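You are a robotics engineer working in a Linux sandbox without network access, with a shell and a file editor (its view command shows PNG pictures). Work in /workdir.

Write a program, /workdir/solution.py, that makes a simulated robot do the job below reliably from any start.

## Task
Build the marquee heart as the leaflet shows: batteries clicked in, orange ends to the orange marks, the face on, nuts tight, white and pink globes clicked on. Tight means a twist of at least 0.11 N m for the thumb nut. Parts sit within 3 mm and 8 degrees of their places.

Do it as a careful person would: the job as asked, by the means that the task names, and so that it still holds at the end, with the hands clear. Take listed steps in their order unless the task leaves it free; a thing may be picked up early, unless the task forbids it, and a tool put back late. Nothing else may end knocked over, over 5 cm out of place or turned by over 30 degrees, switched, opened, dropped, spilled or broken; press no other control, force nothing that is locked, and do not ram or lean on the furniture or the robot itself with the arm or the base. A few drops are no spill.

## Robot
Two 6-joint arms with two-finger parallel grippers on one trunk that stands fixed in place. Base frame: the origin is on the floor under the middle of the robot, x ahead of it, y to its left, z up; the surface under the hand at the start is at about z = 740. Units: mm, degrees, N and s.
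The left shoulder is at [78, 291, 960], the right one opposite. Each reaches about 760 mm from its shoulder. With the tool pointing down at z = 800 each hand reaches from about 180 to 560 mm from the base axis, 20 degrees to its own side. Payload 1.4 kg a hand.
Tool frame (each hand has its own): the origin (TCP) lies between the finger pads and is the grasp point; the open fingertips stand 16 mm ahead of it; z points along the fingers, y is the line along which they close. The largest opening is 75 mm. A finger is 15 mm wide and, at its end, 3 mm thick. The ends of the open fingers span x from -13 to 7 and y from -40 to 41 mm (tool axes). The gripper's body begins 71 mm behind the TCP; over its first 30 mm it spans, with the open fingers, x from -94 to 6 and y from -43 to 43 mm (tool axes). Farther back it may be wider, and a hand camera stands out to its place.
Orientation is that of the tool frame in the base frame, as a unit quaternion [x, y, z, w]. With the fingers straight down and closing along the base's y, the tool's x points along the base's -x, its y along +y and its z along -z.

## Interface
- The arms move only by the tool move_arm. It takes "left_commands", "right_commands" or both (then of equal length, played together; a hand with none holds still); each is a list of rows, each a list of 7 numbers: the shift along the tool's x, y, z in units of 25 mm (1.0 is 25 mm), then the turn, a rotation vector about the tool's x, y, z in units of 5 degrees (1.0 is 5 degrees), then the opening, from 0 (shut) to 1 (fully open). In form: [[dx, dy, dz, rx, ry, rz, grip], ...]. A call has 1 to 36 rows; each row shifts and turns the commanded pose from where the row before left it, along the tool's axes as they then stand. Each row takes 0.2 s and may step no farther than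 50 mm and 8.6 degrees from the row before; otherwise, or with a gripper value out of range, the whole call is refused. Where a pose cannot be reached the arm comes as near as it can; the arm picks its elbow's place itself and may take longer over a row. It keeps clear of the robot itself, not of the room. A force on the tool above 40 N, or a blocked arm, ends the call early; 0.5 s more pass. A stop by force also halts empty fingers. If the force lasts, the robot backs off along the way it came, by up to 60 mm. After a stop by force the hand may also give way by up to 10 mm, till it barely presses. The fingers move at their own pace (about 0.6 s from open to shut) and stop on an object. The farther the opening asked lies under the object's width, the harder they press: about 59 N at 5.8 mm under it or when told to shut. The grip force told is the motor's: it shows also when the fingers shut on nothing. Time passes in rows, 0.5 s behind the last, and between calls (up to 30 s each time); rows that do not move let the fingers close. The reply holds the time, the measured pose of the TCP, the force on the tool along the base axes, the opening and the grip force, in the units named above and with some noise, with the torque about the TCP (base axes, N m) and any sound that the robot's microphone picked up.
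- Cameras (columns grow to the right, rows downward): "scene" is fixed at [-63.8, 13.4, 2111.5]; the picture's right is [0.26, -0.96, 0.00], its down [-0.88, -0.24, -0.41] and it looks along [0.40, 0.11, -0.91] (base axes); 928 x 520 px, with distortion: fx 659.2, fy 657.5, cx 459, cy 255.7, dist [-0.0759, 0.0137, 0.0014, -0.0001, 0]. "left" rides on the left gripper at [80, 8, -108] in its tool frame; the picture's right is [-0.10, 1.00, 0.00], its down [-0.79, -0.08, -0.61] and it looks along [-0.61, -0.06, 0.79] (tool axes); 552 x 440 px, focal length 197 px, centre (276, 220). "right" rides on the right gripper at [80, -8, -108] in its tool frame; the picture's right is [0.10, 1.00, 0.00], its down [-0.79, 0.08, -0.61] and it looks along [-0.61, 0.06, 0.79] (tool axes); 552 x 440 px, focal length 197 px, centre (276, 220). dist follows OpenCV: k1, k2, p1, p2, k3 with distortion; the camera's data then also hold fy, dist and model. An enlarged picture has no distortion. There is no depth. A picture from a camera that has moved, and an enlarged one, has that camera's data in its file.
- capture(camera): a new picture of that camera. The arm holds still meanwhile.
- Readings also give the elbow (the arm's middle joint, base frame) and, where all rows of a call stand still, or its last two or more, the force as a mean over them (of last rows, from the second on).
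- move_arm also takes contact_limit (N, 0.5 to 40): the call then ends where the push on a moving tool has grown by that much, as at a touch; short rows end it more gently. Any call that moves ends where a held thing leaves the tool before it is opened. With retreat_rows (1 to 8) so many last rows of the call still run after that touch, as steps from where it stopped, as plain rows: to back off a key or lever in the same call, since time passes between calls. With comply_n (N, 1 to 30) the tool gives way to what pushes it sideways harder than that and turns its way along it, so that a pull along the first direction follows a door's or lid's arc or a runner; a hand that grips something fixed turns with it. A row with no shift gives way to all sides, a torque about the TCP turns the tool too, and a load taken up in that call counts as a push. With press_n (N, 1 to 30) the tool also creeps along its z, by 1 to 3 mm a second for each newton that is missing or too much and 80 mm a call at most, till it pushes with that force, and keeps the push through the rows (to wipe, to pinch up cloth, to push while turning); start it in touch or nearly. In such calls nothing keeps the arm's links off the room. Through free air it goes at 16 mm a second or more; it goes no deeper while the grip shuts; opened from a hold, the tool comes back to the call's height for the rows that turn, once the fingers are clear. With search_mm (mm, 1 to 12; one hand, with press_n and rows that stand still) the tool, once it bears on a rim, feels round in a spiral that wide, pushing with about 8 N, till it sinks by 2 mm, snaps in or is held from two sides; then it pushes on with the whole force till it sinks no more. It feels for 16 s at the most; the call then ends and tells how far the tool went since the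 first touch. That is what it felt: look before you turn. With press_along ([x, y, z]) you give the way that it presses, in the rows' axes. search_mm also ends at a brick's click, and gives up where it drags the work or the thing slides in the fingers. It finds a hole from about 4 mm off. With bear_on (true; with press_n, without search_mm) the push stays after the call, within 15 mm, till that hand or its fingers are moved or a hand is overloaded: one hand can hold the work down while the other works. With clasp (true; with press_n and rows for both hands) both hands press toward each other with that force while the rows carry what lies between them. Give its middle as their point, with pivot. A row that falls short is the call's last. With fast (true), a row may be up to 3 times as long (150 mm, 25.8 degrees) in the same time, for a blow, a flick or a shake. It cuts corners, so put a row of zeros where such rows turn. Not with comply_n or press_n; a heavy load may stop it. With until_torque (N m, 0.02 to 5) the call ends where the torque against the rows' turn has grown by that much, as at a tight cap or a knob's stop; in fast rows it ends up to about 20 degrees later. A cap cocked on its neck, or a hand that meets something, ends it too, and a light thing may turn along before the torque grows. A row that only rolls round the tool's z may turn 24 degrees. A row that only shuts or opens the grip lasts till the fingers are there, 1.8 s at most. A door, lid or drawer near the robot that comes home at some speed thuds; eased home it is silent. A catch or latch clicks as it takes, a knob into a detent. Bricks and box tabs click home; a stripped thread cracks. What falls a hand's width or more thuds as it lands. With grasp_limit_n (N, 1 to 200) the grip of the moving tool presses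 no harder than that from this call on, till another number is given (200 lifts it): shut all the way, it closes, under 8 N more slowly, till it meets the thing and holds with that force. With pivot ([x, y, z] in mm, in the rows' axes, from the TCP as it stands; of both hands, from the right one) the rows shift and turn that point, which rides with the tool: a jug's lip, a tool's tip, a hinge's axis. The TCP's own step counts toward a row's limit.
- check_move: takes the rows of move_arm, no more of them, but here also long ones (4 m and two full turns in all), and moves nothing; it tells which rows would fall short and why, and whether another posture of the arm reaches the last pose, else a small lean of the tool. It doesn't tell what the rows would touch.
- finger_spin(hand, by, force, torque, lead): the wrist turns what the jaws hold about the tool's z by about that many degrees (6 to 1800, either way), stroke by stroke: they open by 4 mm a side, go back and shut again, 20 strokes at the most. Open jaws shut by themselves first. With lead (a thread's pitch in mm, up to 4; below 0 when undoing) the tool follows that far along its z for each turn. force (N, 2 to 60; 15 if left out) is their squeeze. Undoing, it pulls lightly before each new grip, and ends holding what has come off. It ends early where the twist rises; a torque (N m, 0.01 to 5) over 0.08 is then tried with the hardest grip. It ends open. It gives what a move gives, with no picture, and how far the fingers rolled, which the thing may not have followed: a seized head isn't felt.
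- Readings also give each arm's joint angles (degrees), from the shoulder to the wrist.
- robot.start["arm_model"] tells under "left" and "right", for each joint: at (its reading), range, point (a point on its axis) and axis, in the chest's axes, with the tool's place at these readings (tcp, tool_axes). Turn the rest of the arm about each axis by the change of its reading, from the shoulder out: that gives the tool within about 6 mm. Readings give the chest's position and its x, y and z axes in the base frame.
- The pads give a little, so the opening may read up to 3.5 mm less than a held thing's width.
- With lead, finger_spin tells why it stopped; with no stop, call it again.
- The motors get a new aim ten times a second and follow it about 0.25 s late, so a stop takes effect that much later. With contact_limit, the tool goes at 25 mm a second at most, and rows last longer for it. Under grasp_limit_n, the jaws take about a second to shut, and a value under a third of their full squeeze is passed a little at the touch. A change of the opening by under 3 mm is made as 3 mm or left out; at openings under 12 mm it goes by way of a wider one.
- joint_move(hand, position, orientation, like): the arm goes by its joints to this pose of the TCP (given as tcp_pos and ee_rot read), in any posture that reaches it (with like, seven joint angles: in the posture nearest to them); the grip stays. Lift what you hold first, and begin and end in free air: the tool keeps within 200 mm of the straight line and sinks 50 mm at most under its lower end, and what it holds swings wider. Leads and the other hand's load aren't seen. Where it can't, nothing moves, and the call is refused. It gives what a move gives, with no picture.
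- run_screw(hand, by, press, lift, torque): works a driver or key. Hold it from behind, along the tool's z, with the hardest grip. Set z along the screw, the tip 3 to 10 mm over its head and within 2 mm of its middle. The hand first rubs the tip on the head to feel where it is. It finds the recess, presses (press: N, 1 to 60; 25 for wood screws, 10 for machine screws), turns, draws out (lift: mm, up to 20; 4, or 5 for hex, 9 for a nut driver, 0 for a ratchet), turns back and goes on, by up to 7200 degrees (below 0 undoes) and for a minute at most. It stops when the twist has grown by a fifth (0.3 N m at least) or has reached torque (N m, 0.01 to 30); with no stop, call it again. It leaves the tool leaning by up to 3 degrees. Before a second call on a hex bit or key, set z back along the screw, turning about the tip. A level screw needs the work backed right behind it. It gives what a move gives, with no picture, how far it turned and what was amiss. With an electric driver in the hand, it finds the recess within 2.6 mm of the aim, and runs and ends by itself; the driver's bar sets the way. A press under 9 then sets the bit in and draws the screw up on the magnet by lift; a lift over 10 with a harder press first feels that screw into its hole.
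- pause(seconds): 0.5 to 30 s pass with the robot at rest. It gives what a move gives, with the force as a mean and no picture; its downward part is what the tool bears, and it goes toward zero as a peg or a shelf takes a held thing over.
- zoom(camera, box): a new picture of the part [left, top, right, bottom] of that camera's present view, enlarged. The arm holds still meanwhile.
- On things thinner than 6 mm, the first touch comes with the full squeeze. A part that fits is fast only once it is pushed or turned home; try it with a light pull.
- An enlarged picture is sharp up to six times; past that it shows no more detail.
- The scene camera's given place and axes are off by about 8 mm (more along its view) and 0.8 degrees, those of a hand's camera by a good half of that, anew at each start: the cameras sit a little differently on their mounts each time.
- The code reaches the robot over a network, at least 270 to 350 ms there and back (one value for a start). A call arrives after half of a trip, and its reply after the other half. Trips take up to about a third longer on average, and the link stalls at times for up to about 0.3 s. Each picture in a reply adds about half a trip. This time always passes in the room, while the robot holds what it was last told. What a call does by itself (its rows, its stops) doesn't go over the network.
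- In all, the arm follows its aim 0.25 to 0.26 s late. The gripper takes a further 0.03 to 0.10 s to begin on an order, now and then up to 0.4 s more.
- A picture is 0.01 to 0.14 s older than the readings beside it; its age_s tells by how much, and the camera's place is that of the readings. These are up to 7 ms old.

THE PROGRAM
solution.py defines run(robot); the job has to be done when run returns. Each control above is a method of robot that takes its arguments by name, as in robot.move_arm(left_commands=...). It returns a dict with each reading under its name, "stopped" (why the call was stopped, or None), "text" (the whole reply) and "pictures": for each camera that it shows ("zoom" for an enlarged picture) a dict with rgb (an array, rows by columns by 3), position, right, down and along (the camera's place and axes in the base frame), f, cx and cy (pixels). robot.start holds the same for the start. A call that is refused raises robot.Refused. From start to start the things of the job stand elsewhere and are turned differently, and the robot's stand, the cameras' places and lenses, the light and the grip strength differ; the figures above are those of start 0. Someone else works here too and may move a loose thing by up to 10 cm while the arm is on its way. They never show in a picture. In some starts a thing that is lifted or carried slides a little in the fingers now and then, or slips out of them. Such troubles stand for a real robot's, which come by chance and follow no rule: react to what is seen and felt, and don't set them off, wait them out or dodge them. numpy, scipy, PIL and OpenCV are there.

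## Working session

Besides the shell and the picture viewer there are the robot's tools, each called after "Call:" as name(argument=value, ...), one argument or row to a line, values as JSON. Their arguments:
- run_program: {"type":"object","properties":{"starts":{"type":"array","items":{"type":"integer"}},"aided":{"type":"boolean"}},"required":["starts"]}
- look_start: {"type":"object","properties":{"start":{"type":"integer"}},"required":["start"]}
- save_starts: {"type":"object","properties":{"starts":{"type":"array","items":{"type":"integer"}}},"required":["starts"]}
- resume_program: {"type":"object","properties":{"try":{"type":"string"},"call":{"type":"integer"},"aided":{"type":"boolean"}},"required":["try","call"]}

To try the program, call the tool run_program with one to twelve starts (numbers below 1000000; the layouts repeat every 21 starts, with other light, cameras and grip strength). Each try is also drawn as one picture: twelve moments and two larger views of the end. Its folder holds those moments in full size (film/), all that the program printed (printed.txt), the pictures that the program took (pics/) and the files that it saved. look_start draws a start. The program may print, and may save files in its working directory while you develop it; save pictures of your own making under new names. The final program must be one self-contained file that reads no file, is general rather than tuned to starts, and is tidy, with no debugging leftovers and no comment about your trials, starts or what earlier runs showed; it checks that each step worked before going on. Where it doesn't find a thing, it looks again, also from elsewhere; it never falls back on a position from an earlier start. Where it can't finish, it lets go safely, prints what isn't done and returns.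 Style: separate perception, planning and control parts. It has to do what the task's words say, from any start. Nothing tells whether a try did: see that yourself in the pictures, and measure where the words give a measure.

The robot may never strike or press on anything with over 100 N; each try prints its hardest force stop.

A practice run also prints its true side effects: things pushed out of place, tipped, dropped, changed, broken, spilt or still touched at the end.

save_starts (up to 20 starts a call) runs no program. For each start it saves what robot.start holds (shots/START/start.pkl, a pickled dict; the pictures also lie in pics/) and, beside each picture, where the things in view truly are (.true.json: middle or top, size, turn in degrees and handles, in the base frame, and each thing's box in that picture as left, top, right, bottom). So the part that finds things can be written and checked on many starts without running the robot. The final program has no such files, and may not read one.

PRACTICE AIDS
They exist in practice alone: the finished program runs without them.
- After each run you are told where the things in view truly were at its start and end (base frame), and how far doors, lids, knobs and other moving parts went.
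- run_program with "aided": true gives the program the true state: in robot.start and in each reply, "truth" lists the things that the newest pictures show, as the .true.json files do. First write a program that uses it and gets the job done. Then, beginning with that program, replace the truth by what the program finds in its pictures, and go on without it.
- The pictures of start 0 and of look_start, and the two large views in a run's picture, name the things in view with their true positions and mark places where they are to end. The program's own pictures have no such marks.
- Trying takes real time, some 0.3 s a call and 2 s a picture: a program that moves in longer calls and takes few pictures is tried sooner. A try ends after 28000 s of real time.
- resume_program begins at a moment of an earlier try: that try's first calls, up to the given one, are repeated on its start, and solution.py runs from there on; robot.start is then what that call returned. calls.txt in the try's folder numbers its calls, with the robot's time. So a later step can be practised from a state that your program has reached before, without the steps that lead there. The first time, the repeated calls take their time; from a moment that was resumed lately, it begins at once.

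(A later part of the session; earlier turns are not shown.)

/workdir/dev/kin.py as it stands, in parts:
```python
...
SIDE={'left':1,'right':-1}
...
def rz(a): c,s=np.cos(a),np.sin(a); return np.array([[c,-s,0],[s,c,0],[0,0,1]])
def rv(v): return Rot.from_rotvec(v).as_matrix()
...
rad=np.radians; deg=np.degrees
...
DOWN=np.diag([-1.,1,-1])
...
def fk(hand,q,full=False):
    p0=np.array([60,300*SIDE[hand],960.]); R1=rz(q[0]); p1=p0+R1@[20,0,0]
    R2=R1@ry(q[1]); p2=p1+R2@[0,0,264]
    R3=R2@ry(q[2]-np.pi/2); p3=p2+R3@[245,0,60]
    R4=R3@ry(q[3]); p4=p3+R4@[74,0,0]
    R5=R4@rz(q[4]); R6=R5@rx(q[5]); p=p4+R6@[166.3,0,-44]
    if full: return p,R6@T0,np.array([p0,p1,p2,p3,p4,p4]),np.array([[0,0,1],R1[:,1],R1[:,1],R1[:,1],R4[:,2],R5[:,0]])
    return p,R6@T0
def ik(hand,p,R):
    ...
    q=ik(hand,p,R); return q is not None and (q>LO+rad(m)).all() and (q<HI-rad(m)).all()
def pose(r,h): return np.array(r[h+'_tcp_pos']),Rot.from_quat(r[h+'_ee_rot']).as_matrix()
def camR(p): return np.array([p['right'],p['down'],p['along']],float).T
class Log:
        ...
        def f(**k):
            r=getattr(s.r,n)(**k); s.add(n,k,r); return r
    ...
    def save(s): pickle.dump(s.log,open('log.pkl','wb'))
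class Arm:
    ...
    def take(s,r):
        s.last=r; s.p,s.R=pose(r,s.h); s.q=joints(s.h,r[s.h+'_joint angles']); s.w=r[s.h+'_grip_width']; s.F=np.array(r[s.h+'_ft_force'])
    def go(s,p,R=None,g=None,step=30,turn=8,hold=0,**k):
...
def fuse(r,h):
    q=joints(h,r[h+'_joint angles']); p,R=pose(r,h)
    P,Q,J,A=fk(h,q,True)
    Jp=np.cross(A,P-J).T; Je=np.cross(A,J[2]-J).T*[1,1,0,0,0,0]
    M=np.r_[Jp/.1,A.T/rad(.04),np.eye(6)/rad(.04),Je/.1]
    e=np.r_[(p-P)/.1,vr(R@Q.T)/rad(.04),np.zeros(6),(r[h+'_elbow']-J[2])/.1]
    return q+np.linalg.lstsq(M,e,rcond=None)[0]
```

```bash
cd /workdir; python3 - <<'EOF'
exec(open('dev/kin.py').read())
import glob,collections
for d in sorted(glob.glob('runs/008*')):
    o=pickle.load(open(d+'/out.pkl','rb')); G=collections.defaultdict(list)
    for tag,h,t,q,qc,q0,e,F in o[12:]: G[tag].append(np.r_[e,deg(q-t)])
    for k,v in G.items(): print(k,np.sqrt(np.mean(np.array(v)**2,0)))
EOF
```

```text
('d2', 'a', 0) [0.83 0.97 1.02 0.15 0.22 0.24 0.24 0.13 0.17]
('d2', 'a', 1) [0.64 0.57 1.02 0.1  0.14 0.25 0.2  0.09 0.14]
('d2', 'a', 2) [0.68 0.34 0.7  0.05 0.1  0.16 0.15 0.09 0.1 ]
('d2', 'b', 0) [0.68 0.49 0.9  0.06 0.13 0.17 0.18 0.09 0.08]
('d2', 'b', 1) [0.93 0.44 0.99 0.04 0.11 0.23 0.27 0.09 0.09]
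('d2', 'h', 0) [0.03 0.17 0.13 0.03 0.04 0.03 0.02 0.01 0.01]
('d3', 'a', 0) [0.78 0.39 0.95 0.07 0.15 0.16 0.18 0.07 0.11]
('d3', 'a', 1) [0.69 0.44 0.89 0.06 0.12 0.26 0.21 0.1  0.13]
('d3', 'a', 2) [0.85 0.42 0.85 0.07 0.17 0.22 0.13 0.11 0.1 ]
('d3', 'b', 0) [0.73 0.65 0.86 0.08 0.19 0.2  0.18 0.11 0.13]
('d3', 'b', 1) [0.92 0.57 1.14 0.1  0.16 0.18 0.12 0.12 0.14]
('d3', 'h', 0) [0.07 0.15 0.06 0.02 0.01 0.02 0.01 0.01 0.01]
('s', 'a', 0) [1.01 0.49 1.72 0.09 0.24 0.26 0.17 0.07 0.14]
('s', 'a', 1) [0.71 0.33 1.15 0.08 0.19 0.16 0.14 0.1  0.11]
('s', 'a', 2) [0.89 0.25 1.07 0.04 0.15 0.23 0.14 0.07 0.13]
('s', 'b', 0) [1.03 0.54 1.14 0.08 0.16 0.24 0.17 0.08 0.15]
('s', 'b', 1) [0.81 0.3  1.02 0.04 0.14 0.14 0.15 0.06 0.09]
('s', 'h', 0) [0.05 0.   0.03 0.   0.   0.01 0.01 0.   0.  ]
('d1.5', 'a', 0) [0.89 0.46 0.84 0.07 0.18 0.3  0.18 0.07 0.14]
('d1.5', 'a', 1) [0.79 0.35 0.9  0.08 0.11 0.2  0.14 0.11 0.12]
('d1.5', 'a', 2) [1.07 0.5  1.16 0.08 0.15 0.22 0.16 0.09 0.12]
('d1.5', 'b', 0) [0.73 0.6  1.27 0.09 0.21 0.22 0.17 0.09 0.14]
('d1.5', 'b', 1) [0.61 0.64 1.1  0.09 0.15 0.14 0.17 0.09 0.13]
('d1.5', 'h', 0) [0.14 0.23 0.04 0.03 0.   0.01 0.03 0.02 0.01]
('ff', 'a', 0) [0.99 0.58 1.25 0.09 0.32 0.43 0.29 0.2  0.16]
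('ff', 'a', 1) [0.69 1.05 0.77 0.14 0.15 0.21 0.15 0.16 0.15]
('ff', 'a', 2) [0.91 0.64 0.71 0.1  0.12 0.18 0.22 0.09 0.14]
('ff', 'b', 0) [0.95 0.55 1.49 0.12 0.23 0.31 0.19 0.16 0.18]
('ff', 'b', 1) [0.8  0.52 1.09 0.11 0.18 0.26 0.31 0.13 0.1 ]
('ff', 'h', 0) [0.13 0.26 0.2  0.04 0.04 0.02 0.02 0.03 0.02]
('d2', 'a', 0) [1.28 1.35 1.6  0.2  0.31 0.37 0.29 0.09 0.17]
('d2', 'a', 1) [1.08 0.68 1.38 0.09 0.14 0.25 0.17 0.08 0.11]
('d2', 'a', 2) [1.19 0.65 1.37 0.09 0.18 0.39 0.21 0.08 0.15]
('d2', 'b', 0) [0.88 0.64 1.09 0.09 0.17 0.25 0.15 0.08 0.15]
('d2', 'b', 1) [0.96 0.6  1.66 0.06 0.16 0.3  0.32 0.09 0.2 ]
('d2', 'h', 0) [0.08 0.07 0.11 0.01 0.03 0.03 0.02 0.01 0.01]
('d3', 'a', 0) [1.34 0.41 1.09 0.07 0.19 0.34 0.23 0.08 0.13]
('d3', 'a', 1) [1.11 0.75 1.52 0.11 0.24 0.31 0.24 0.1  0.12]
('d3', 'a', 2) [1.13 0.53 1.2  0.07 0.18 0.31 0.22 0.09 0.06]
('d3', 'b', 0) [1.18 0.61 0.88 0.08 0.16 0.31 0.2  0.1  0.13]
('d3', 'b', 1) [0.99 0.93 1.31 0.11 0.22 0.33 0.2  0.11 0.17]
('d3', 'h', 0) [0.06 0.08 0.08 0.02 0.02 0.03 0.02 0.01 0.02]
('s', 'a', 0) [0.61 0.76 1.73 0.12 0.3  0.3  0.25 0.08 0.16]
('s', 'a', 1) [0.84 0.72 1.77 0.1  0.21 0.28 0.23 0.06 0.14]
('s', 'a', 2) [0.85 0.55 1.11 0.08 0.2  0.36 0.24 0.1  0.14]
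('s', 'b', 0) [1.05 0.65 1.16 0.08 0.18 0.27 0.18 0.1  0.16]
('s', 'b', 1) [1.24 0.61 0.94 0.09 0.16 0.23 0.25 0.07 0.17]
('s', 'h', 0) [0.07 0.18 0.07 0.03 0.01 0.01 0.01 0.02 0.01]
('d1.5', 'a', 0) [1.32 0.57 2.02 0.11 0.19 0.43 0.28 0.07 0.1 ]
('d1.5', 'a', 1) [0.71 0.62 0.78 0.08 0.12 0.22 0.2  0.09 0.12]
('d1.5', 'a', 2) [0.94 0.42 1.02 0.07 0.14 0.2  0.2  0.09 0.15]
('d1.5', 'b', 0) [0.65 0.67 1.18 0.09 0.21 0.21 0.25 0.09 0.2 ]
('d1.5', 'b', 1) [0.71 0.56 0.76 0.08 0.16 0.22 0.21 0.11 0.14]
('d1.5', 'h', 0) [0.09 0.38 0.08 0.06 0.01 0.02 0.03 0.02 0.03]
('ff', 'a', 0) [0.96 1.14 1.43 0.19 0.29 0.53 0.4  0.2  0.19]
('ff', 'a', 1) [0.7  0.63 1.04 0.11 0.17 0.28 0.21 0.14 0.15]
('ff', 'a', 2) [1.47 0.92 1.23 0.13 0.12 0.28 0.09 0.14 0.15]
('ff', 'b', 0) [1.14 0.58 1.25 0.11 0.23 0.45 0.29 0.14 0.22]
('ff', 'b', 1) [1.   0.67 0.81 0.1  0.11 0.25 0.28 0.15 0.18]
('ff', 'h', 0) [0.16 0.25 0.15 0.04 0.01 0.03 0.03 0.04 0.03]
```

```bash
cd /workdir && cat > dev/e5.py <<'EOF'
def run(robot):
    robot=Log(robot)
    try: main(robot)
    finally: robot.save()
def main(robot):
    AA=[Arm(robot,'left'),Arm(robot,'right')]; f=open('out.txt','w')
    def send(paths,**kw):
        k={}
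        for A,qs in zip(AA,paths):
            rows=[]
            for q in qs:
                p,R=fk(A.h,q); rows+=A.rows(p,R,45,8.4); A.cp,A.cR=p,R
            A.qc=qs[-1]; k[A.h+'_commands']=rows
        n=max(map(len,k.values()))
        for v in k.values(): v+=[[0,0,0,0,0,0,1]]*(n-len(v))
        r=robot.move_arm(**k,**kw)
        for A in AA: A.q0=A.q; A.q=fuse(r,A.h); A.F=r[A.h+'_ft_force']
    for A in AA: A.q=fuse(robot.start,A.h)
    Q=[ik(A.h,np.array([440,250*SIDE[A.h],880]),DOWN) for A in AA]
    send([[q] for q in Q]); send([[q] for q in Q])
    E=np.eye(6)
    for js in ((4,2),(3,1)):
        B=[A.q for A in AA]; print('ramp',js,file=f)
        for i in range(22):
            send([[A.qc+rad(.1)*E[j]] for A,j in zip(AA,js)])
            print(*[deg(A.q-b) for A,b in zip(AA,B)],file=f)
    print('repeat',file=f)
    for i in range(8):
        send([[q+rad([1.5,2,-2,1.5,1.5,1.5])]*2+[q+rad([.7,1,-1,.7,.7,.7]),q] for q in Q]); print(*[deg(A.q-b) for A,b in zip(AA,Q)],file=f)
    print('shifted',file=f)
    for i in range(10):
        Q=[q+rad(.07) for q in Q]
        send([[q+rad([1.5,2,-2,1.5,1.5,1.5])]*2+[q+rad([.7,1,-1,.7,.7,.7]),q] for q in Q]); print(*[deg(A.q-b) for A,b in zip(AA,Q)],file=f)
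    f.close()
EOF
cat dev/kin.py dev/e5.py > solution.py
```

```text
(no output)
```

Call:
run_program(
  starts=[12],
  aided=true,
)

```text
start 12: the program ran to its end; ended at 79 s after 64 calls; force stops 0; side effects: none; picture: runs/009_start12/film.png
truly, at the start (base frame, mm): heart back box middle [512.0, 153.0, 758.0], turned -110.0 degrees; red heart face middle [618.0, 483.0, 749.0], turned 166.0 degrees; white globe middle [672.0, -81.0, 752.0], turned 102.0 degrees; pink globe middle [663.0, -146.0, 752.0], turned 87.0 degrees; white globe middle [537.0, -186.0, 760.0], turned -14.0 degrees; pink globe middle [647.0, -230.0, 752.0], turned 139.0 degrees; white globe middle [569.0, -101.0, 761.0], turned -80.0 degrees; pink globe middle [369.0, -236.0, 760.0], turned -50.0 degrees; white globe middle [461.0, -207.0, 760.0], turned 156.0 degrees; pink globe middle [585.0, -169.0, 760.0], turned 34.0 degrees; white globe middle [621.0, -60.0, 752.0], turned -129.0 degrees; pink globe middle [327.0, -150.0, 752.0], turned -14.0 degrees; white globe middle [495.0, -305.0, 752.0], turned -172.0 degrees; pink globe middle [658.0, -291.0, 752.0], turned -99.0 degrees; battery middle [386.0, -31.0, 755.0], turned 0.0 degrees; battery middle [386.0, -75.0, 755.0], turned 0.0 degrees
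truly, at the end (base frame, mm): heart back box middle [512.0, 153.0, 758.0], turned -110.0 degrees; red heart face middle [618.0, 483.0, 749.0], turned 166.0 degrees; white globe middle [672.0, -81.0, 752.0], turned 102.0 degrees; pink globe middle [663.0, -146.0, 752.0], turned 87.0 degrees; white globe middle [537.0, -186.0, 760.0], turned -14.0 degrees; pink globe middle [647.0, -230.0, 752.0], turned 139.0 degrees; white globe middle [569.0, -101.0, 761.0], turned -80.0 degrees; pink globe middle [369.0, -236.0, 760.0], turned -50.0 degrees; white globe middle [461.0, -207.0, 760.0], turned 156.0 degrees; pink globe middle [585.0, -169.0, 760.0], turned 34.0 degrees; white globe middle [621.0, -60.0, 752.0], turned -129.0 degrees; pink globe middle [327.0, -150.0, 752.0], turned -14.0 degrees; white globe middle [495.0, -305.0, 752.0], turned -172.0 degrees; pink globe middle [658.0, -291.0, 752.0], turned -99.0 degrees; battery middle [386.0, -31.0, 755.0], turned 0.0 degrees; battery middle [386.0, -75.0, 755.0], turned 0.0 degrees
```

```bash
cd /workdir; cat runs/009*/out.txt | tr -s ' '
```

```text
ramp (4, 2)
[-0.01 0. -0.01 -0.01 -0. -0.01] [-0. 0.02 -0.02 -0.04 -0. -0. ]
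[-0.01 -0. -0.01 -0.04 0. -0.01] [ 0.09 0.28 -0.2 0.28 0. -0.03]
[-0.01 -0. -0.02 -0.05 0. -0. ] [-0.09 0.56 -0.23 0.38 0.03 -0.05]
[-0.15 0.02 -0.03 -0.07 0.36 0.04] [-0.16 0.56 -0.29 0.37 0.06 -0.09]
[-0.14 0.02 -0.05 -0.04 0.31 0.05] [-0.14 0.56 -0.29 0.37 -0.03 -0.07]
[-0.14 0.03 -0.04 -0.05 0.31 0.05] [-0.16 0.54 -0.25 0.36 -0.04 -0.03]
[-0.14 0.03 -0.04 -0.05 0.31 0.05] [-0.16 0.55 -0.25 0.39 -0.03 -0.03]
[-0.16 0.04 -0.05 -0.03 0.48 0.04] [-0.17 0.55 -0.02 0.29 -0.03 -0.04]
[-0.14 0.01 0.07 -0.11 0.47 0.05] [-0.19 0.58 0.12 0.08 -0.03 -0.09]
[-0.05 0.03 0.08 -0.1 0.39 0.07] [-0.18 0.8 -0.02 0.6 -0.05 -0.09]
[-0.19 0.04 0.07 -0.03 0.67 -0.03] [-0.18 0.8 -0.02 0.6 -0.05 -0.09]
[-0.15 0.04 0.06 -0.07 0.62 0.04] [-0.19 0.81 0.04 0.42 -0.06 -0.09]
[-0.15 0.04 0.07 -0.06 0.62 0.04] [-0.19 0.81 0.04 0.42 -0.06 -0.09]
[-0.07 0.05 0.11 -0.13 1.15 0.07] [-0.14 0.79 0.44 0.27 -0.04 -0.02]
[-0.16 0.06 0.09 -0.09 1.26 0.04] [ 0.02 0.8 0.99 0.21 -0.2 -0. ]
[-0.16 0.14 0.01 -0.05 1.25 0.04] [-0.11 0.79 0.99 0.17 -0.1 -0.06]
[-0.19 0.06 0.09 -0.05 1.43 -0.02] [-0.14 0.81 1.04 0.04 -0.12 -0.02]
[-0.15 0.13 0.03 -0.05 1.42 0.04] [-0.26 0.82 1.1 0.12 -0.09 -0.19]
[-0.15 0.13 0.03 -0.05 1.42 0.04] [-0.22 0.8 1.13 0.06 -0.09 -0.12]
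[-0.19 0.11 0.03 -0. 1.58 -0.02] [-0.29 0.82 1.35 0.15 -0.08 -0.2 ]
[ 0. 0.13 0.02 -0.02 1.52 0.05] [-0.28 0.83 1.84 -0.13 -0.05 -0.19]
[ 0. 0.13 0.02 -0.02 1.52 0.05] [-0.28 0.83 1.84 -0.07 -0.11 -0.19]
ramp (3, 1)
[0. 0. 0. 0. 0. 0.] [-0. 0.09 -0.06 -0.04 0.05 -0.01]
[0. 0. 0. 0. 0. 0.] [-0.15 0.01 0.06 0.13 0.03 -0.01]
[-0.03 0. -0. -0. -0.01 0.04] [-0.15 0.02 0.06 0.11 0.03 -0.01]
[-0.01 -0.01 0. 0.52 0.13 -0.01] [-0.01 0.04 0.05 0.11 -0.02 -0.02]
[-0.01 -0.01 0. 0.52 0.03 0.05] [ 0. 0.47 -0.28 0.32 -0.2 -0. ]
[-0.05 -0. 0.02 0.61 0.11 0.02] [-0.02 0.47 -0.29 0.33 -0.19 -0.01]
[-0.04 0.01 0.02 0.6 0.22 0.03] [-0.02 0.52 -0.26 0.31 -0.19 -0.01]
[-0.15 0.01 0.01 0.59 0.29 -0.01] [-0.02 0.52 -0.27 0.31 -0.19 -0.01]
[-0.15 0.01 0.02 0.6 0.29 -0.01] [-0.02 0.51 -0.25 0.26 -0.19 -0.01]
[-0.04 0.11 -0.17 1.31 0.27 0.03] [-0.06 0.52 -0.26 0.19 -0.2 -0.03]
[-0.14 0.15 -0.2 1.4 0.31 -0.01] [-0.07 1.05 -0.3 0.38 -0.12 -0.04]
[ 0.03 0.13 -0.18 1.3 0.26 0. ] [-0.07 1.06 -0.31 0.39 -0.12 -0.04]
[-0.12 0.11 -0.15 1.3 0.32 0. ] [-0.06 1.05 -0.31 0.31 -0.17 -0.03]
[-0.12 0.11 -0.15 1.3 0.32 0. ] [-0.05 1.06 -0.31 0.34 -0.16 -0.03]
[-0.06 0.13 0. 1.51 0.36 0.02] [-0.03 1.06 -0.29 0.23 -0.16 -0.02]
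[-0.12 0.13 -0.02 1.47 0.37 0. ] [-0.04 1.06 -0.28 0.24 -0.16 -0.02]
[-0.22 0.11 0.01 1.47 0.34 -0.1 ] [-0.05 1.61 -0.39 0.51 -0.16 -0.02]
[-0.14 0.13 0.12 1.59 0.45 -0.01] [-0.06 1.6 -0.42 0.47 -0.17 -0.03]
[-0.16 0.14 0.11 1.58 0.44 -0.02] [-0.02 1.62 -0.39 0.42 -0.15 -0. ]
[ 0.01 0.09 0.1 1.8 0.32 -0.01] [-0.05 1.67 -0.36 0.4 -0.1 -0.02]
[ 0.02 0.09 0.1 1.8 0.34 -0. ] [-0.06 1.68 -0.37 0.39 -0.11 -0.02]
[0.03 0.08 0.1 1.77 0.35 0. ] [-0.06 1.68 -0.37 0.38 -0.11 -0.02]
repeat
[0.37 0.73 0.1 0.3 0.41 0.28] [ 0.09 1.23 -0.76 0.28 0.18 0.08]
[ 0.37 0.7 -0.42 0.57 0.37 0.5 ] [ 0.07 1.49 -0.93 0.52 0.42 -0.04]
[ 0.29 1.03 -0.74 0.67 0.25 0.21] [ 0.04 1.26 -0.44 0. 0.56 -0.06]
[ 0.38 0.9 -0.65 0.58 0.21 0.45] [-0.03 1.53 -1.67 0.87 0.55 0.02]
[ 0.42 0.7 -0.54 0.58 0.24 0.31] [ 0.01 1.57 -0.89 0.57 0.34 0.21]
[ 0.51 1.12 -1. 0.67 0.29 0.57] [-0.16 1.25 -0.65 0.34 0.5 -0.03]
[ 0.46 1.12 -0.98 0.72 0.33 0.76] [-0.16 1.55 -1.31 0.72 0.46 -0.24]
[ 0.45 0.99 -0.68 0.6 0.37 0.22] [-0.19 1.5 -1.02 0.66 0.55 -0.27]
shifted
[ 0.44 0.93 -0.58 0.42 0.31 0.34] [ 0.01 1.43 -0.8 0.4 0.63 -0.22]
[ 0.32 1. -0.8 0.69 0.29 0.62] [-0.06 1.33 -1.03 0.45 0.3 0.04]
[ 0.38 0.78 -0.22 0.25 0.24 0.62] [ 0.09 1.62 -1.08 0.59 0.46 -0.04]
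[ 0.4 0.56 -0.02 0.4 0.25 0.74] [ 0.07 1.64 -1.66 1.02 0.36 0.13]
[ 0.57 0.75 -0.41 0.62 0.07 0.58] [ 0.17 1.77 -0.96 0.42 0.2 0.24]
[ 0.42 0.71 -0.05 0.28 0.5 0.67] [-0.02 1.66 -1.4 0.71 0.32 -0.14]
[ 0.41 0.99 -0.57 0.7 0.28 0.53] [ 0.11 1.46 -0.9 0.27 0.36 -0.13]
[ 0.48 0.97 -0.44 0.54 0.24 0.56] [ 0.01 1.39 -0.96 0.4 0.32 -0.27]
[0.51 0.78 0.05 0.27 0.21 0.7 ] [-0.11 1.54 -1.07 0.45 0.37 -0.26]
[ 0.37 0.92 -0.6 0.67 0.35 0.43] [-0.08 1.49 -1.07 0.61 0.51 -0.12]
```

```bash
cd /workdir
cat > /tmp/geo.py <<'EOF'
exec(open('dev/kin.py').read())
from PIL import Image
half=[(31.07,-66.5),(62.16,-33),(90.1,2.63),(80.06,44.46),(37.67,51.8)]
M=(np.array([(0,-99.9)]+half+[(0,28.8)]+[(-x,y) for x,y in half[::-1]]+[(0,-57.85),(53,9.54),(-53,9.54)])+[0,24.05])*0.982
print(M)
log=pickle.load(open('runs/007_start12/log.pkl','rb'))
def proj(P,pos,R,c):
    X=(P-pos)@R; return X[:,:2]/X[:,2:]*c['f']+[c['cx']-.5,c['cy']-.5]
V=[]
B=rz(rad(-110)); b=np.array([512,153,740])
for n,k,r,t,_ in log:
    if t and t.startswith('box'):
        c=r['pictures']['zoom']; im=np.array(Image.open(f'runs/007_start12/{t}.png')).astype(float)
        pos=B.T@(c['position']-b); R=B.T@camR(c)
        g=im[...,1]/(im[...,0]+1); bl=im[...,2]/(im[...,0]+1)
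        m=((g>0.86)&(bl<0.72)&(im[...,0]>170)).astype(np.uint8); m=cv2.morphologyEx(m,cv2.MORPH_OPEN,np.ones((2,2),np.uint8))
        n,lab,st,cen=cv2.connectedComponentsWithStats(m); H=np.array([cen[i]-.5 for i in range(1,n) if 8<st[i,4]<500 and max(st[i,2:4])<30])
        W=np.c_[M[:12],np.full(12,36)]; U=proj(W,pos,R,c); best=None
        for u in U:
            for h in H:
                if np.linalg.norm(u-h)<70:
                    D=np.linalg.norm((U+h-u)[:,None]-H[None],axis=2).min(1); s=np.minimum(D,20).sum()
                    if best is None or s<best[0]: best=(s,h-u)
        U=U+best[1]; x=np.zeros(6)
        for th in (20,10,3):
            D=np.linalg.norm(U[:,None]-H[None],axis=2); j=D.argmin(1); k=D.min(1)<th
            s=least_squares(lambda x:(proj(W[k],pos+x[:3],rv(x[3:]/100)@R,c)-H[j[k]]).ravel(),x,loss='soft_l1',f_scale=1); x=s.x
            U=proj(W,pos+x[:3],rv(x[3:]/100)@R,c)
        print(t,k.sum(),np.sqrt(np.mean(s.fun**2)),x,pos+x[:3])
        V.append(dict(t=t,c=c,pos=pos+x[:3],R=rv(x[3:]/100)@R,im=im.astype(np.uint8)))
pickle.dump((M,V),open('/tmp/geo.pkl','wb'))
def ortho(v,z,x0,x1,y0,y1,s):
    X,Y=np.meshgrid(np.arange(x0,x1,1/s),np.arange(y1,y0,-1/s)); U=proj(np.c_[X.ravel(),Y.ravel(),np.full(X.size,z)],v['pos'],v['R'],v['c']).reshape(*X.shape,2).astype(np.float32)
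    return cv2.remap(v['im'],U[...,0],U[...,1],cv2.INTER_CUBIC)
# height at which views agree, for several features
def tan(o): o=o.astype(float); return o[...,0]-o[...,2]
def orange(o): o=o.astype(float); return np.clip(o[...,0]-1.4*o[...,1],0,None)
for nm,fn,box in (('rim',tan,(35,75,-75,-35)),('wire',orange,(-20,20,-70,-45)),('bar',orange,(24,32,-25,35)),('plus',orange,(8,23,-25,35))):
    zs=np.arange(0,30,.5); sc=[]
    for z in zs:
        O=[fn(ortho(v,z,*box,3)) for v in V[:5]]; O=[cv2.GaussianBlur(o,(0,0),1)-cv2.GaussianBlur(o,(0,0),8) for o in O]; sc.append(np.mean(np.mean(O,0)**2))
    print(nm,zs[np.argmax(sc)])
EOF
python3 /tmp/geo.py
```

```text
[[  0.   -74.48]
 [ 30.51 -41.69]
 [ 61.04  -8.79]
 [ 88.48  26.2 ]
 [ 78.62  67.28]
 [ 36.99  74.48]
 [  0.    51.9 ]
 [-36.99  74.48]
 [-78.62  67.28]
 [-88.48  26.2 ]
 [-61.04  -8.79]
 [-30.51 -41.69]
 [  0.   -33.19]
 [ 52.05  32.99]
 [-52.05  32.99]]
box0 11 0.21406802140121875 [-5.24  0.49 -4.06 -2.04 -0.32 -1.29] [ 26.76 -76.62 211.84]
box1 11 0.3241519521566566 [-5.03 -3.78 -5.02 -1.79 -1.98 -1.21] [ 80.98   9.33 202.28]
box2 10 0.18869401810582984 [-0.35  0.74 -5.8  -0.57  1.34 -0.26] [-82.83 -15.02 202.6 ]
box3 12 0.384916145341858 [-5.21  1.81 -2.37 -3.46  0.34 -1.17] [  44.95 -133.07  153.83]
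box4 11 0.33356450711596375 [-2.58  2.08 -3.78 -2.15  0.17 -1.29] [-44.42 -94.34 188.42]
box5 12 0.6238761832206104 [-8.19 -3.39 -3.95 -2.35 -1.13 -0.06] [161.91 -19.59 127.05]
box6 11 0.28500862685538486 [ 2.43  3.24 -2.74 -1.4   1.09 -0.84] [-149.57  -70.92  130.36]
box7 12 0.5343089697362606 [-4.15 -2.17 -5.88 -1.16 -1.08 -1.74] [ 25.32 -79.34 202.42]
rim 23.5
wire 2.5
bar 15.0
plus 5.0
```

```bash
cd /workdir && cat > /tmp/geo2.py <<'EOF'
exec(open('dev/kin.py').read())
from PIL import Image
M,V=pickle.load(open('/tmp/geo.pkl','rb'))
def proj(P,pos,R,c):
    X=(P-pos)@R; return X[:,:2]/X[:,2:]*c['f']+[c['cx']-.5,c['cy']-.5]
def plane(v,o,a,b,x0,x1,y0,y1,s,grid=10):
    X,Y=np.meshgrid(np.arange(x0,x1,1/s),np.arange(y1,y0,-1/s)); U=proj(np.array(o)+X.reshape(-1,1)*a+Y.reshape(-1,1)*b,v['pos'],v['R'],v['c']).reshape(*X.shape,2).astype(np.float32)
    im=cv2.remap(v['im'],U[...,0],U[...,1],cv2.INTER_CUBIC)
    for x in range(-200,200,grid):
        for y in range(-200,200,grid): cv2.circle(im,(int(round((x-x0)*s)),int(round((y1-y)*s))),2 if x==0 or y==0 else 1,(0,255,255) if x%10==0 and y%10==0 else (0,90,255),-1)
    return im
a=plane(V[0],[0,0,23.5],[1,0,0],[0,1,0],-125,125,-115,115,3.4)
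b=plane(V[0],[0,0,15],[1,0,0],[0,1,0],-35,35,-30,40,6,5)
b2=plane(V[1],[0,0,15],[1,0,0],[0,1,0],-35,35,-30,40,6,5)
def side(v,i):
    d=np.r_[M[i]-v['pos'][:2],0]; d/=np.linalg.norm(d); return plane(v,[*M[i],0],np.cross(d,[0,0,1]),np.array([0,0,1]),-10,10,0,42,9,2)
c=np.hstack([side(V[5],3),side(V[5],13),side(V[6],10),side(V[6],14)])
W=np.zeros((800,850+840,3),np.uint8); W[:a.shape[0],:a.shape[1]]=a; W[:420,850:1270]=b; W[:420,1270:]=b2; W[420:420+c.shape[0],850:850+c.shape[1]]=c
Image.fromarray(W).save('/tmp/a.png')
EOF
python3 /tmp/geo2.py
```

```text
(no output)
```

View /tmp/a.png

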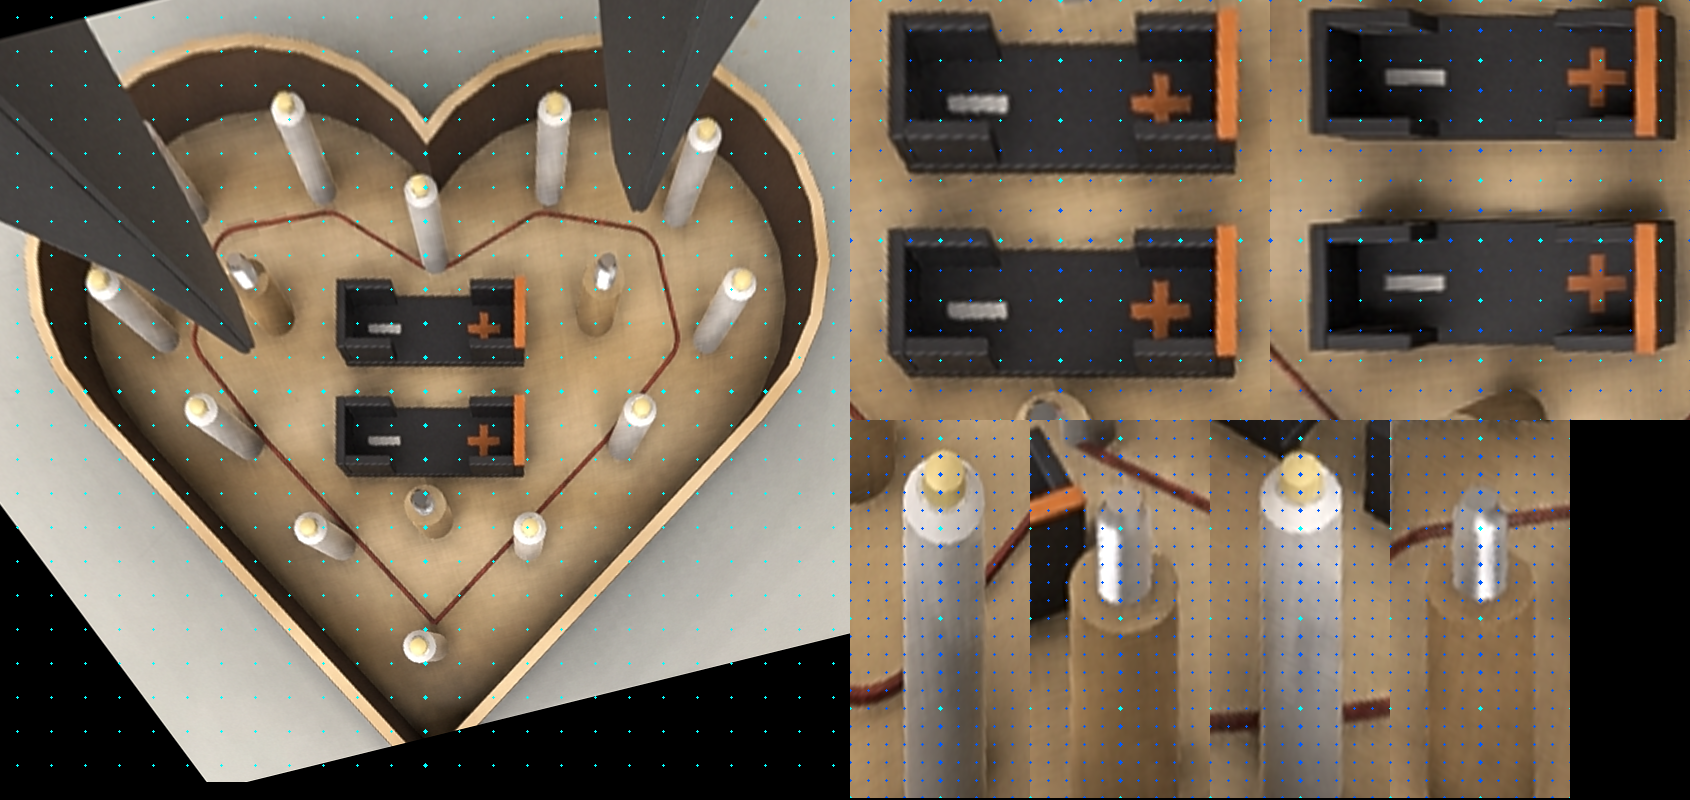

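```bash
cd /workdir && mkdir -p src
cat > src/10_geometry.py <<'EOF'
"""Builds the marquee heart: batteries, face, thumb nuts, white globes, pink globes.

Parts of this file: geometry and models, perception, planning, control, the job.
Lengths are in mm, angles in radians, and poses are 4 x 4 matrices in the base frame.
"""
from dataclasses import dataclass, field
from itertools import product

import cv2
import numpy as np
from scipy import ndimage
from scipy.optimize import least_squares
from scipy.spatial.transform import Rotation

cv2.setNumThreads(1)

# ======================================================================================
# Geometry and models
# ======================================================================================

DEG = np.pi / 180
X, Y, Z = np.eye(3)
TABLE = 740.0


def length(v):
    return np.linalg.norm(v, axis=-1)


def unit(v):
    v = np.asarray(v, float)
    return v / np.maximum(length(v), 1e-9)[..., None]


def turn(vector):
    """Rotation matrices of rotation vectors."""
    vector = np.asarray(vector, float)
    return Rotation.from_rotvec(vector.reshape(-1, 3)).as_matrix().reshape(*vector.shape[:-1], 3, 3)


def about(axis, angle):
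    return turn(np.asarray(angle, float)[..., None] * axis)


def turn_vector(rotation):
    return Rotation.from_matrix(rotation.reshape(-1, 3, 3)).as_rotvec().reshape(rotation.shape[:-1])


def angle_between(a, b):
    return np.arctan2(length(np.cross(a, b)), np.sum(a * b, -1))


def swing(a, b):
    """The shortest rotation that takes direction a to direction b."""
    return about(unit(np.cross(a, b)), angle_between(a, b))


def frame(rotation=np.eye(3), position=(0, 0, 0)):
    position = np.asarray(position, float)
    pose = np.zeros(np.broadcast_shapes(rotation.shape[:-2], position.shape[:-1]) + (4, 4))
    pose[..., :3, :3], pose[..., :3, 3], pose[..., 3, 3] = rotation, position, 1
    return pose


def frame_along(axis, position):
    """A pose whose z is the given axis and whose y is level."""
    axis = unit(axis)
    side = unit(np.cross(Z, axis + 1e-6 * X))
    return frame(np.stack([np.cross(side, axis), side, axis], -1), position)


def rot(pose):
    return pose[..., :3, :3]


def pos(pose):
    return pose[..., :3, 3]


def axis_of(pose):
    return pose[..., :3, 2]


def yaw_of(pose):
    return np.arctan2(pose[..., 1, 0], pose[..., 0, 0])


def inverse(pose):
    back = np.swapaxes(rot(pose), -1, -2)
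    return frame(back, -(back @ pos(pose)[..., None])[..., 0])


def shifted(pose, offset):
    return frame(rot(pose), pos(pose) + offset)


def nudged(pose, twist):
    """The pose shifted by twist[:3] and turned about its own origin by twist[3:]."""
    return frame(turn(twist[..., 3:]) @ rot(pose), pos(pose) + twist[..., :3])


def twist_between(start, end):
    return np.concatenate([pos(end) - pos(start),
                           turn_vector(rot(end) @ np.swapaxes(rot(start), -1, -2))], -1)


def carry(pose, points):
    """Points given in a pose's own frame (or in each of many poses), in the outer frame."""
    points = np.asarray(points, float)
    if points.ndim == 1:
        return rot(pose) @ points + pos(pose)
    return points @ np.swapaxes(rot(pose), -1, -2) + pos(pose)[..., None, :]


def at_height(xy, z):
    xy = np.asarray(xy, float)[..., :2]
    return np.concatenate([xy, np.broadcast_to(z, xy.shape[:-1])[..., None]], -1)


def circle(count):
    angles = np.arange(count) * 2 * np.pi / count
    return np.c_[np.cos(angles), np.sin(angles)]


def lathe(*rings, centre=(0, 0), count=28):
    """Corner points of a convex solid of revolution with these (radius, z) rings."""
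    return np.concatenate([at_height(circle(count) * r + centre, z) for r, z in rings])


def mirrored(half):
    """Completes the right half of a heart figure, listed from the tip to the notch."""
    return np.array(half + [(-x, y) for x, y in half[::-1] if x > 0])


def along_polygon(corners, spacing):
    """Points along an anticlockwise polygon, with its outward normals."""
    points, normals = [], []
    for a, b in zip(corners, np.roll(corners, -1, 0)):
        count = max(1, round(length(b - a) / spacing))
        points += [a + (b - a) * (i + 0.5) / count for i in range(count)]
        normals += [unit([b[1] - a[1], a[0] - b[0]])] * count
    return np.array(points), np.array(normals)


# The kit. Box and face have their origin in the middle of the underside and the tip toward -y.
OUTLINE = mirrored([(4.0, -107.5), (108.8, 3.8), (116.2, 20.9), (118.3, 40.0), (116.0, 59.0),
                    (106.8, 78.0), (91.8, 93.0), (75.6, 100.9), (53.5, 105.3), (31.5, 102.4),
                    (11.8, 92.0), (0.0, 78.8)])
POSTS = mirrored([(0.0, -74.48), (30.51, -41.69), (61.04, -8.79), (88.48, 26.2), (78.62, 67.28),
                  (36.99, 74.48), (0.0, 51.9)])
STUDS = np.array([(0.0, -33.19), (52.05, 32.99), (-52.05, 32.99)])
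HOLDERS = np.array([(0.0, -8.3), (0.0, 27.7)])
BOX_WALL, BOX_FLOOR, BOX_HEIGHT = 4.0, 3.0, 24.0
FACE_WALL, FACE_PLATE, FACE_HEIGHT = 4.0, 3.0, 18.0
DECK = BOX_HEIGHT + FACE_PLATE
POST_RADIUS, POST_SHOULDER, LED_RADIUS, LED_TOP = 4.5, 33.5, 2.6, 37.0
STUD_RADIUS, STUD_TOP = 3.0, 35.0
POST_HOLE, STUD_HOLE = 5.1, 3.5
HOLDER_TOP, HOLDER_END = 15.5, 27.5

# Loose parts have their z along their axis: a globe's from the neck to the ball (origin in the
# middle of the ball), a battery's toward its orange end.
BALL, NECK_RADIUS, NECK_END = 12.0, 7.2, 20.0
NUT_RADIUS, NUT_HALF = 10.0, 6.5
CELL_RADIUS, CELL_HALF = 7.1, 24.8
BOARD_HEIGHT, PEG_HEIGHT = 8.0, 6.0

# The hand, in the tool frame.
FULL_OPENING = 75.0
TOOL_DOWN = np.diag([-1.0, 1.0, -1.0])


def finger_section(z):
    """A finger's least x and its thickness at this z."""
    return -4.5 - 0.85 * (16 - z), np.interp(z, (-54, -10, 16), (23, 7, 3))


def hand_solids(opening):
    """Corner points of the convex pieces of the hand that its own camera can see."""
    solids = [np.array(list(product((-94, 8), (-47, 47), (-63, -95))), float),
              np.array(list(product((-74, -14), (-30, 30), (-90, -150))), float)]
    for side, span in product((-1, 1), ((16, -10), (-10, -54, -70))):
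        corners = []
        for z in span:
            back, thick = finger_section(z)
            corners += product((back, 6), (side * opening / 2, side * (opening / 2 + thick)), [z])
        solids.append(np.array(corners))
    return solids


class ArmModel:
    """Kinematics of one arm, with the errors of its readings and of its camera's mount.

    Joints: base, shoulder, elbow, wrist pitch, wrist yaw, roll.
    """

    LOW = np.array([-120, -88, 2, -88, -88, -118]) * DEG
    HIGH = np.array([120, 118, 175, 88, 88, 118]) * DEG
    BACKLASH = np.array([0.13, 0.04, 0.01, 0.02, 0.05, 0.03]) * DEG
    SAG = np.array([0, 0.1, 0.04, 0.55, 0.6, 0]) * DEG  # per N m of gravity
    LINKS = np.array([(20, 0, 0), (0, 0, 264), (-60, 0, 245), (0, 0, 74), (0, 0, 0), (44, 0, 166.3)])
    AXES = np.array([Z, Y, Y, Y, -X, Z])
    MASSES = ((1, 1.4, (0, 0, 132)), (2, 1.0, (-30, 0, 122)), (3, 0.47, (0, 0, 37)),
              (4, 1.1, (0, 0, 59)))  # link, kg, centre
    # Expected size of the errors: joint zeros, sag, camera shift, camera turn, base shift.
    SPREAD = np.r_[[2.0 * DEG] * 6, np.array([0.05, 0.05, 0.15, 0.4]) * DEG, [7.0] * 3,
                   [0.45 * DEG] * 3, 0.5, 0.5, 2.0]

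    def __init__(self, hand, start):
        self.hand = hand
        self.sign = 1 if hand == "left" else -1
        points = np.array(start["arm_model"][hand]["point"])
        self.nominal_base = np.round(start["chest position"]) + at_height(points[0], points[1][2])
        picture = start["pictures"][hand]
        self.errors = np.zeros(len(self.SPREAD))
        self.nominal_mount = inverse(self.read_pose(start)) @ camera_pose(picture)

    @property
    def base(self):
        return self.nominal_base + self.errors[16:19]

    @property
    def mount(self):
        return nudged(self.nominal_mount, self.errors[10:16])

    def chain(self, q, base):
        """Place and rotation of each link, and the pose of the tool."""
        place, rotation = np.broadcast_to(base, q.shape[:-1] + (3,)), np.eye(3)
        turns = turn(q[..., None] * self.AXES)
        places, rotations = [], []
        for i, link in enumerate(self.LINKS):
            rotation = rotation @ turns[..., i, :, :]
            places.append(place)
            rotations.append(rotation)
            place = place + rotation @ link
        return np.stack(places, -2), np.stack(rotations, -3), frame(rotation, place)

    def forward(self, q):
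        return self.chain(q, self.base)[2]

    def jacobian(self, q, point):
        places, rotations, _ = self.chain(q, self.base)
        axes = (rotations @ self.AXES[..., None])[..., 0]
        return np.r_[np.cross(axes, point - places).T, axes.T]

    def solve(self, pose):
        """Joint angles for tool poses (NaN where out of reach)."""
        wrist = carry(pose, -self.LINKS[5]) - self.base
        heading = np.arctan2(wrist[..., 1], wrist[..., 0])
        local = about(Z, -heading) @ rot(pose)
        yaw = np.arcsin(np.clip(local[..., 1, 2], -1, 1))
        pitch = np.arctan2(local[..., 0, 2], local[..., 2, 2]) % (2 * np.pi)
        roll = np.arctan2(local[..., 1, 0], local[..., 1, 1])
        out = length(wrist[..., :2]) - self.LINKS[0, 0] - self.LINKS[3, 2] * np.sin(pitch)
        up = wrist[..., 2] - self.LINKS[3, 2] * np.cos(pitch)
        upper, fore = length(self.LINKS[1:3])
        with np.errstate(invalid="ignore"):
            bend = np.arccos((out ** 2 + up ** 2 - upper ** 2 - fore ** 2) / (2 * upper * fore))
        shoulder = np.arctan2(out, up) - np.arctan2(fore * np.sin(bend), upper + fore * np.cos(bend))
        elbow = bend - np.arctan2(self.LINKS[2, 0], self.LINKS[2, 2])
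        return np.stack([heading, shoulder, elbow, pitch - shoulder - elbow, yaw, roll], -1)

    def leeway(self, pose):
        """Degrees left to the nearest joint limit or to the stretched arm; below 0 if out of reach."""
        q = self.solve(pose) - self.errors[:6]
        room = np.minimum(q - self.LOW, self.HIGH - q) / DEG
        room[..., 2] = np.minimum(room[..., 2], (q[..., 2] / DEG - 22) / 2)
        return np.nan_to_num(room.min(-1), nan=-99.0)

    def deviation(self, q, slack):
        """True minus read joint angles. slack (-1 to 1) is the side of the backlash taken up."""
        places, rotations, _ = self.chain(q, self.base)
        axes = (rotations @ self.AXES[..., None])[..., 0]
        torque = np.zeros(q.shape)
        for link, mass, centre in self.MASSES:
            lever = (places[..., link, :] + rotations[..., link, :, :] @ centre)[..., None, :] - places
            moment = lever[..., 0] * axes[..., 1] - lever[..., 1] * axes[..., 0]
            torque += 9.81e-3 * mass * moment * (np.arange(6) <= link)
        sag = self.SAG + np.r_[0, self.errors[6:10], 0]
        return self.errors[:6] + sag * torque - self.BACKLASH * slack

    def true_pose(self, q, slack):
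        return self.forward(q + self.deviation(q, slack))

    def read_pose(self, reply):
        rotation = Rotation.from_quat(reply[self.hand + "_ee_rot"]).as_matrix()
        return frame(rotation, reply[self.hand + "_tcp_pos"])

    def read_joints(self, reply):
        """Joint angles from all the rounded readings together."""
        told = np.array(reply[self.hand + "_joint angles"])
        q = np.array([-self.sign * told[0], told[1], told[3], told[4],
                      self.sign * (told[5] - 90), -self.sign * told[6]]) * DEG
        places, _, tool = self.chain(q, self.nominal_base)
        elbow = self.jacobian(q, places[2])[:3] * (np.arange(6) < 2)
        slopes = np.r_[self.jacobian(q, pos(tool)), elbow, np.eye(6)]
        misses = np.r_[twist_between(tool, self.read_pose(reply)),
                       reply[self.hand + "_elbow"] - places[2], np.zeros(6)]
        noise = np.repeat([0.1, 0.04 * DEG, 0.1, 0.04 * DEG, 0.04 * DEG], 3)
        return q + np.linalg.lstsq(slopes / noise[:, None], misses / noise, rcond=None)[0]


def camera_pose(picture):
    axes = np.array([picture["right"], picture["down"], picture["along"]], float).T
    return frame(Rotation.from_matrix(axes).as_matrix(), picture["position"])


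EOF
cat > /tmp/t.py <<'EOF'
exec(open('dev/kin.py').read())
exec(open('src/10_geometry.py').read())
log=pickle.load(open('runs/007_start12/log.pkl','rb'))
for h in ('left','right'):
    m=ArmModel(h,log[0][2])
    for n,k,r,t,_ in log[:70:9]:
        if n=='move_arm':
            q=m.read_joints(r); print(deg(q-fuse(r,h)),deg(m.solve(m.forward(q))-q),deg(m.deviation(q,0)),m.leeway(m.forward(q)),r['left_grip_width'],list(k.values())[0][-1][-1])
EOF
python3 /tmp/t.py; python3 - <<'EOF'
import pickle
log=pickle.load(open('/workdir/runs/006_start20/log.pkl','rb'))
print([(k['left_commands'][-1][-1],r['left_grip_width'],r['left_grasp_force']) for n,k,r,t,_ in log if n=='move_arm'][:12])
EOF
```

```text
[-0.  0.  0.  0.  0.  0.] [-0. -0.  0. -0.  0.  0.] [ 0.    1.14  0.21  0.7  -0.06  0.  ] 23.513622832573148 0.0 0.0
[-0. -0.  0.  0.  0.  0.] [-0. -0. -0.  0.  0. -0.] [ 0.    0.89  0.2  -0.    0.    0.  ] 28.87649909020887 74.9 1.0
[ 0.  0.  0. -0.  0. -0.] [ 0.  0. -0.  0.  0.  0.] [0.   0.85 0.21 0.01 0.   0.  ] 12.954340832337618 0.0 0.0
[ 0. -0.  0.  0.  0.  0.] [ 0.  0. -0. -0. -0.  0.] [ 0.    0.59  0.16  0.22 -0.    0.  ] 39.31708627626888 74.9 1.0
[(1.0, 75.1, 0.0), (1.0, 75.1, 0.0), (1.0, 75.1, 0.1), (0.6, 45.1, 0.0), (0.35, 25.9, 0.1), (0.0, 0.0, 44.9), (1.0, 74.5, 0.0), (1.0, 74.5, 0.0), (1.0, 74.5, 0.2), (0.6, 45.4, 0.1), (0.35, 26.5, 0.1), (0.0, 0.0, 40.3)]
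```

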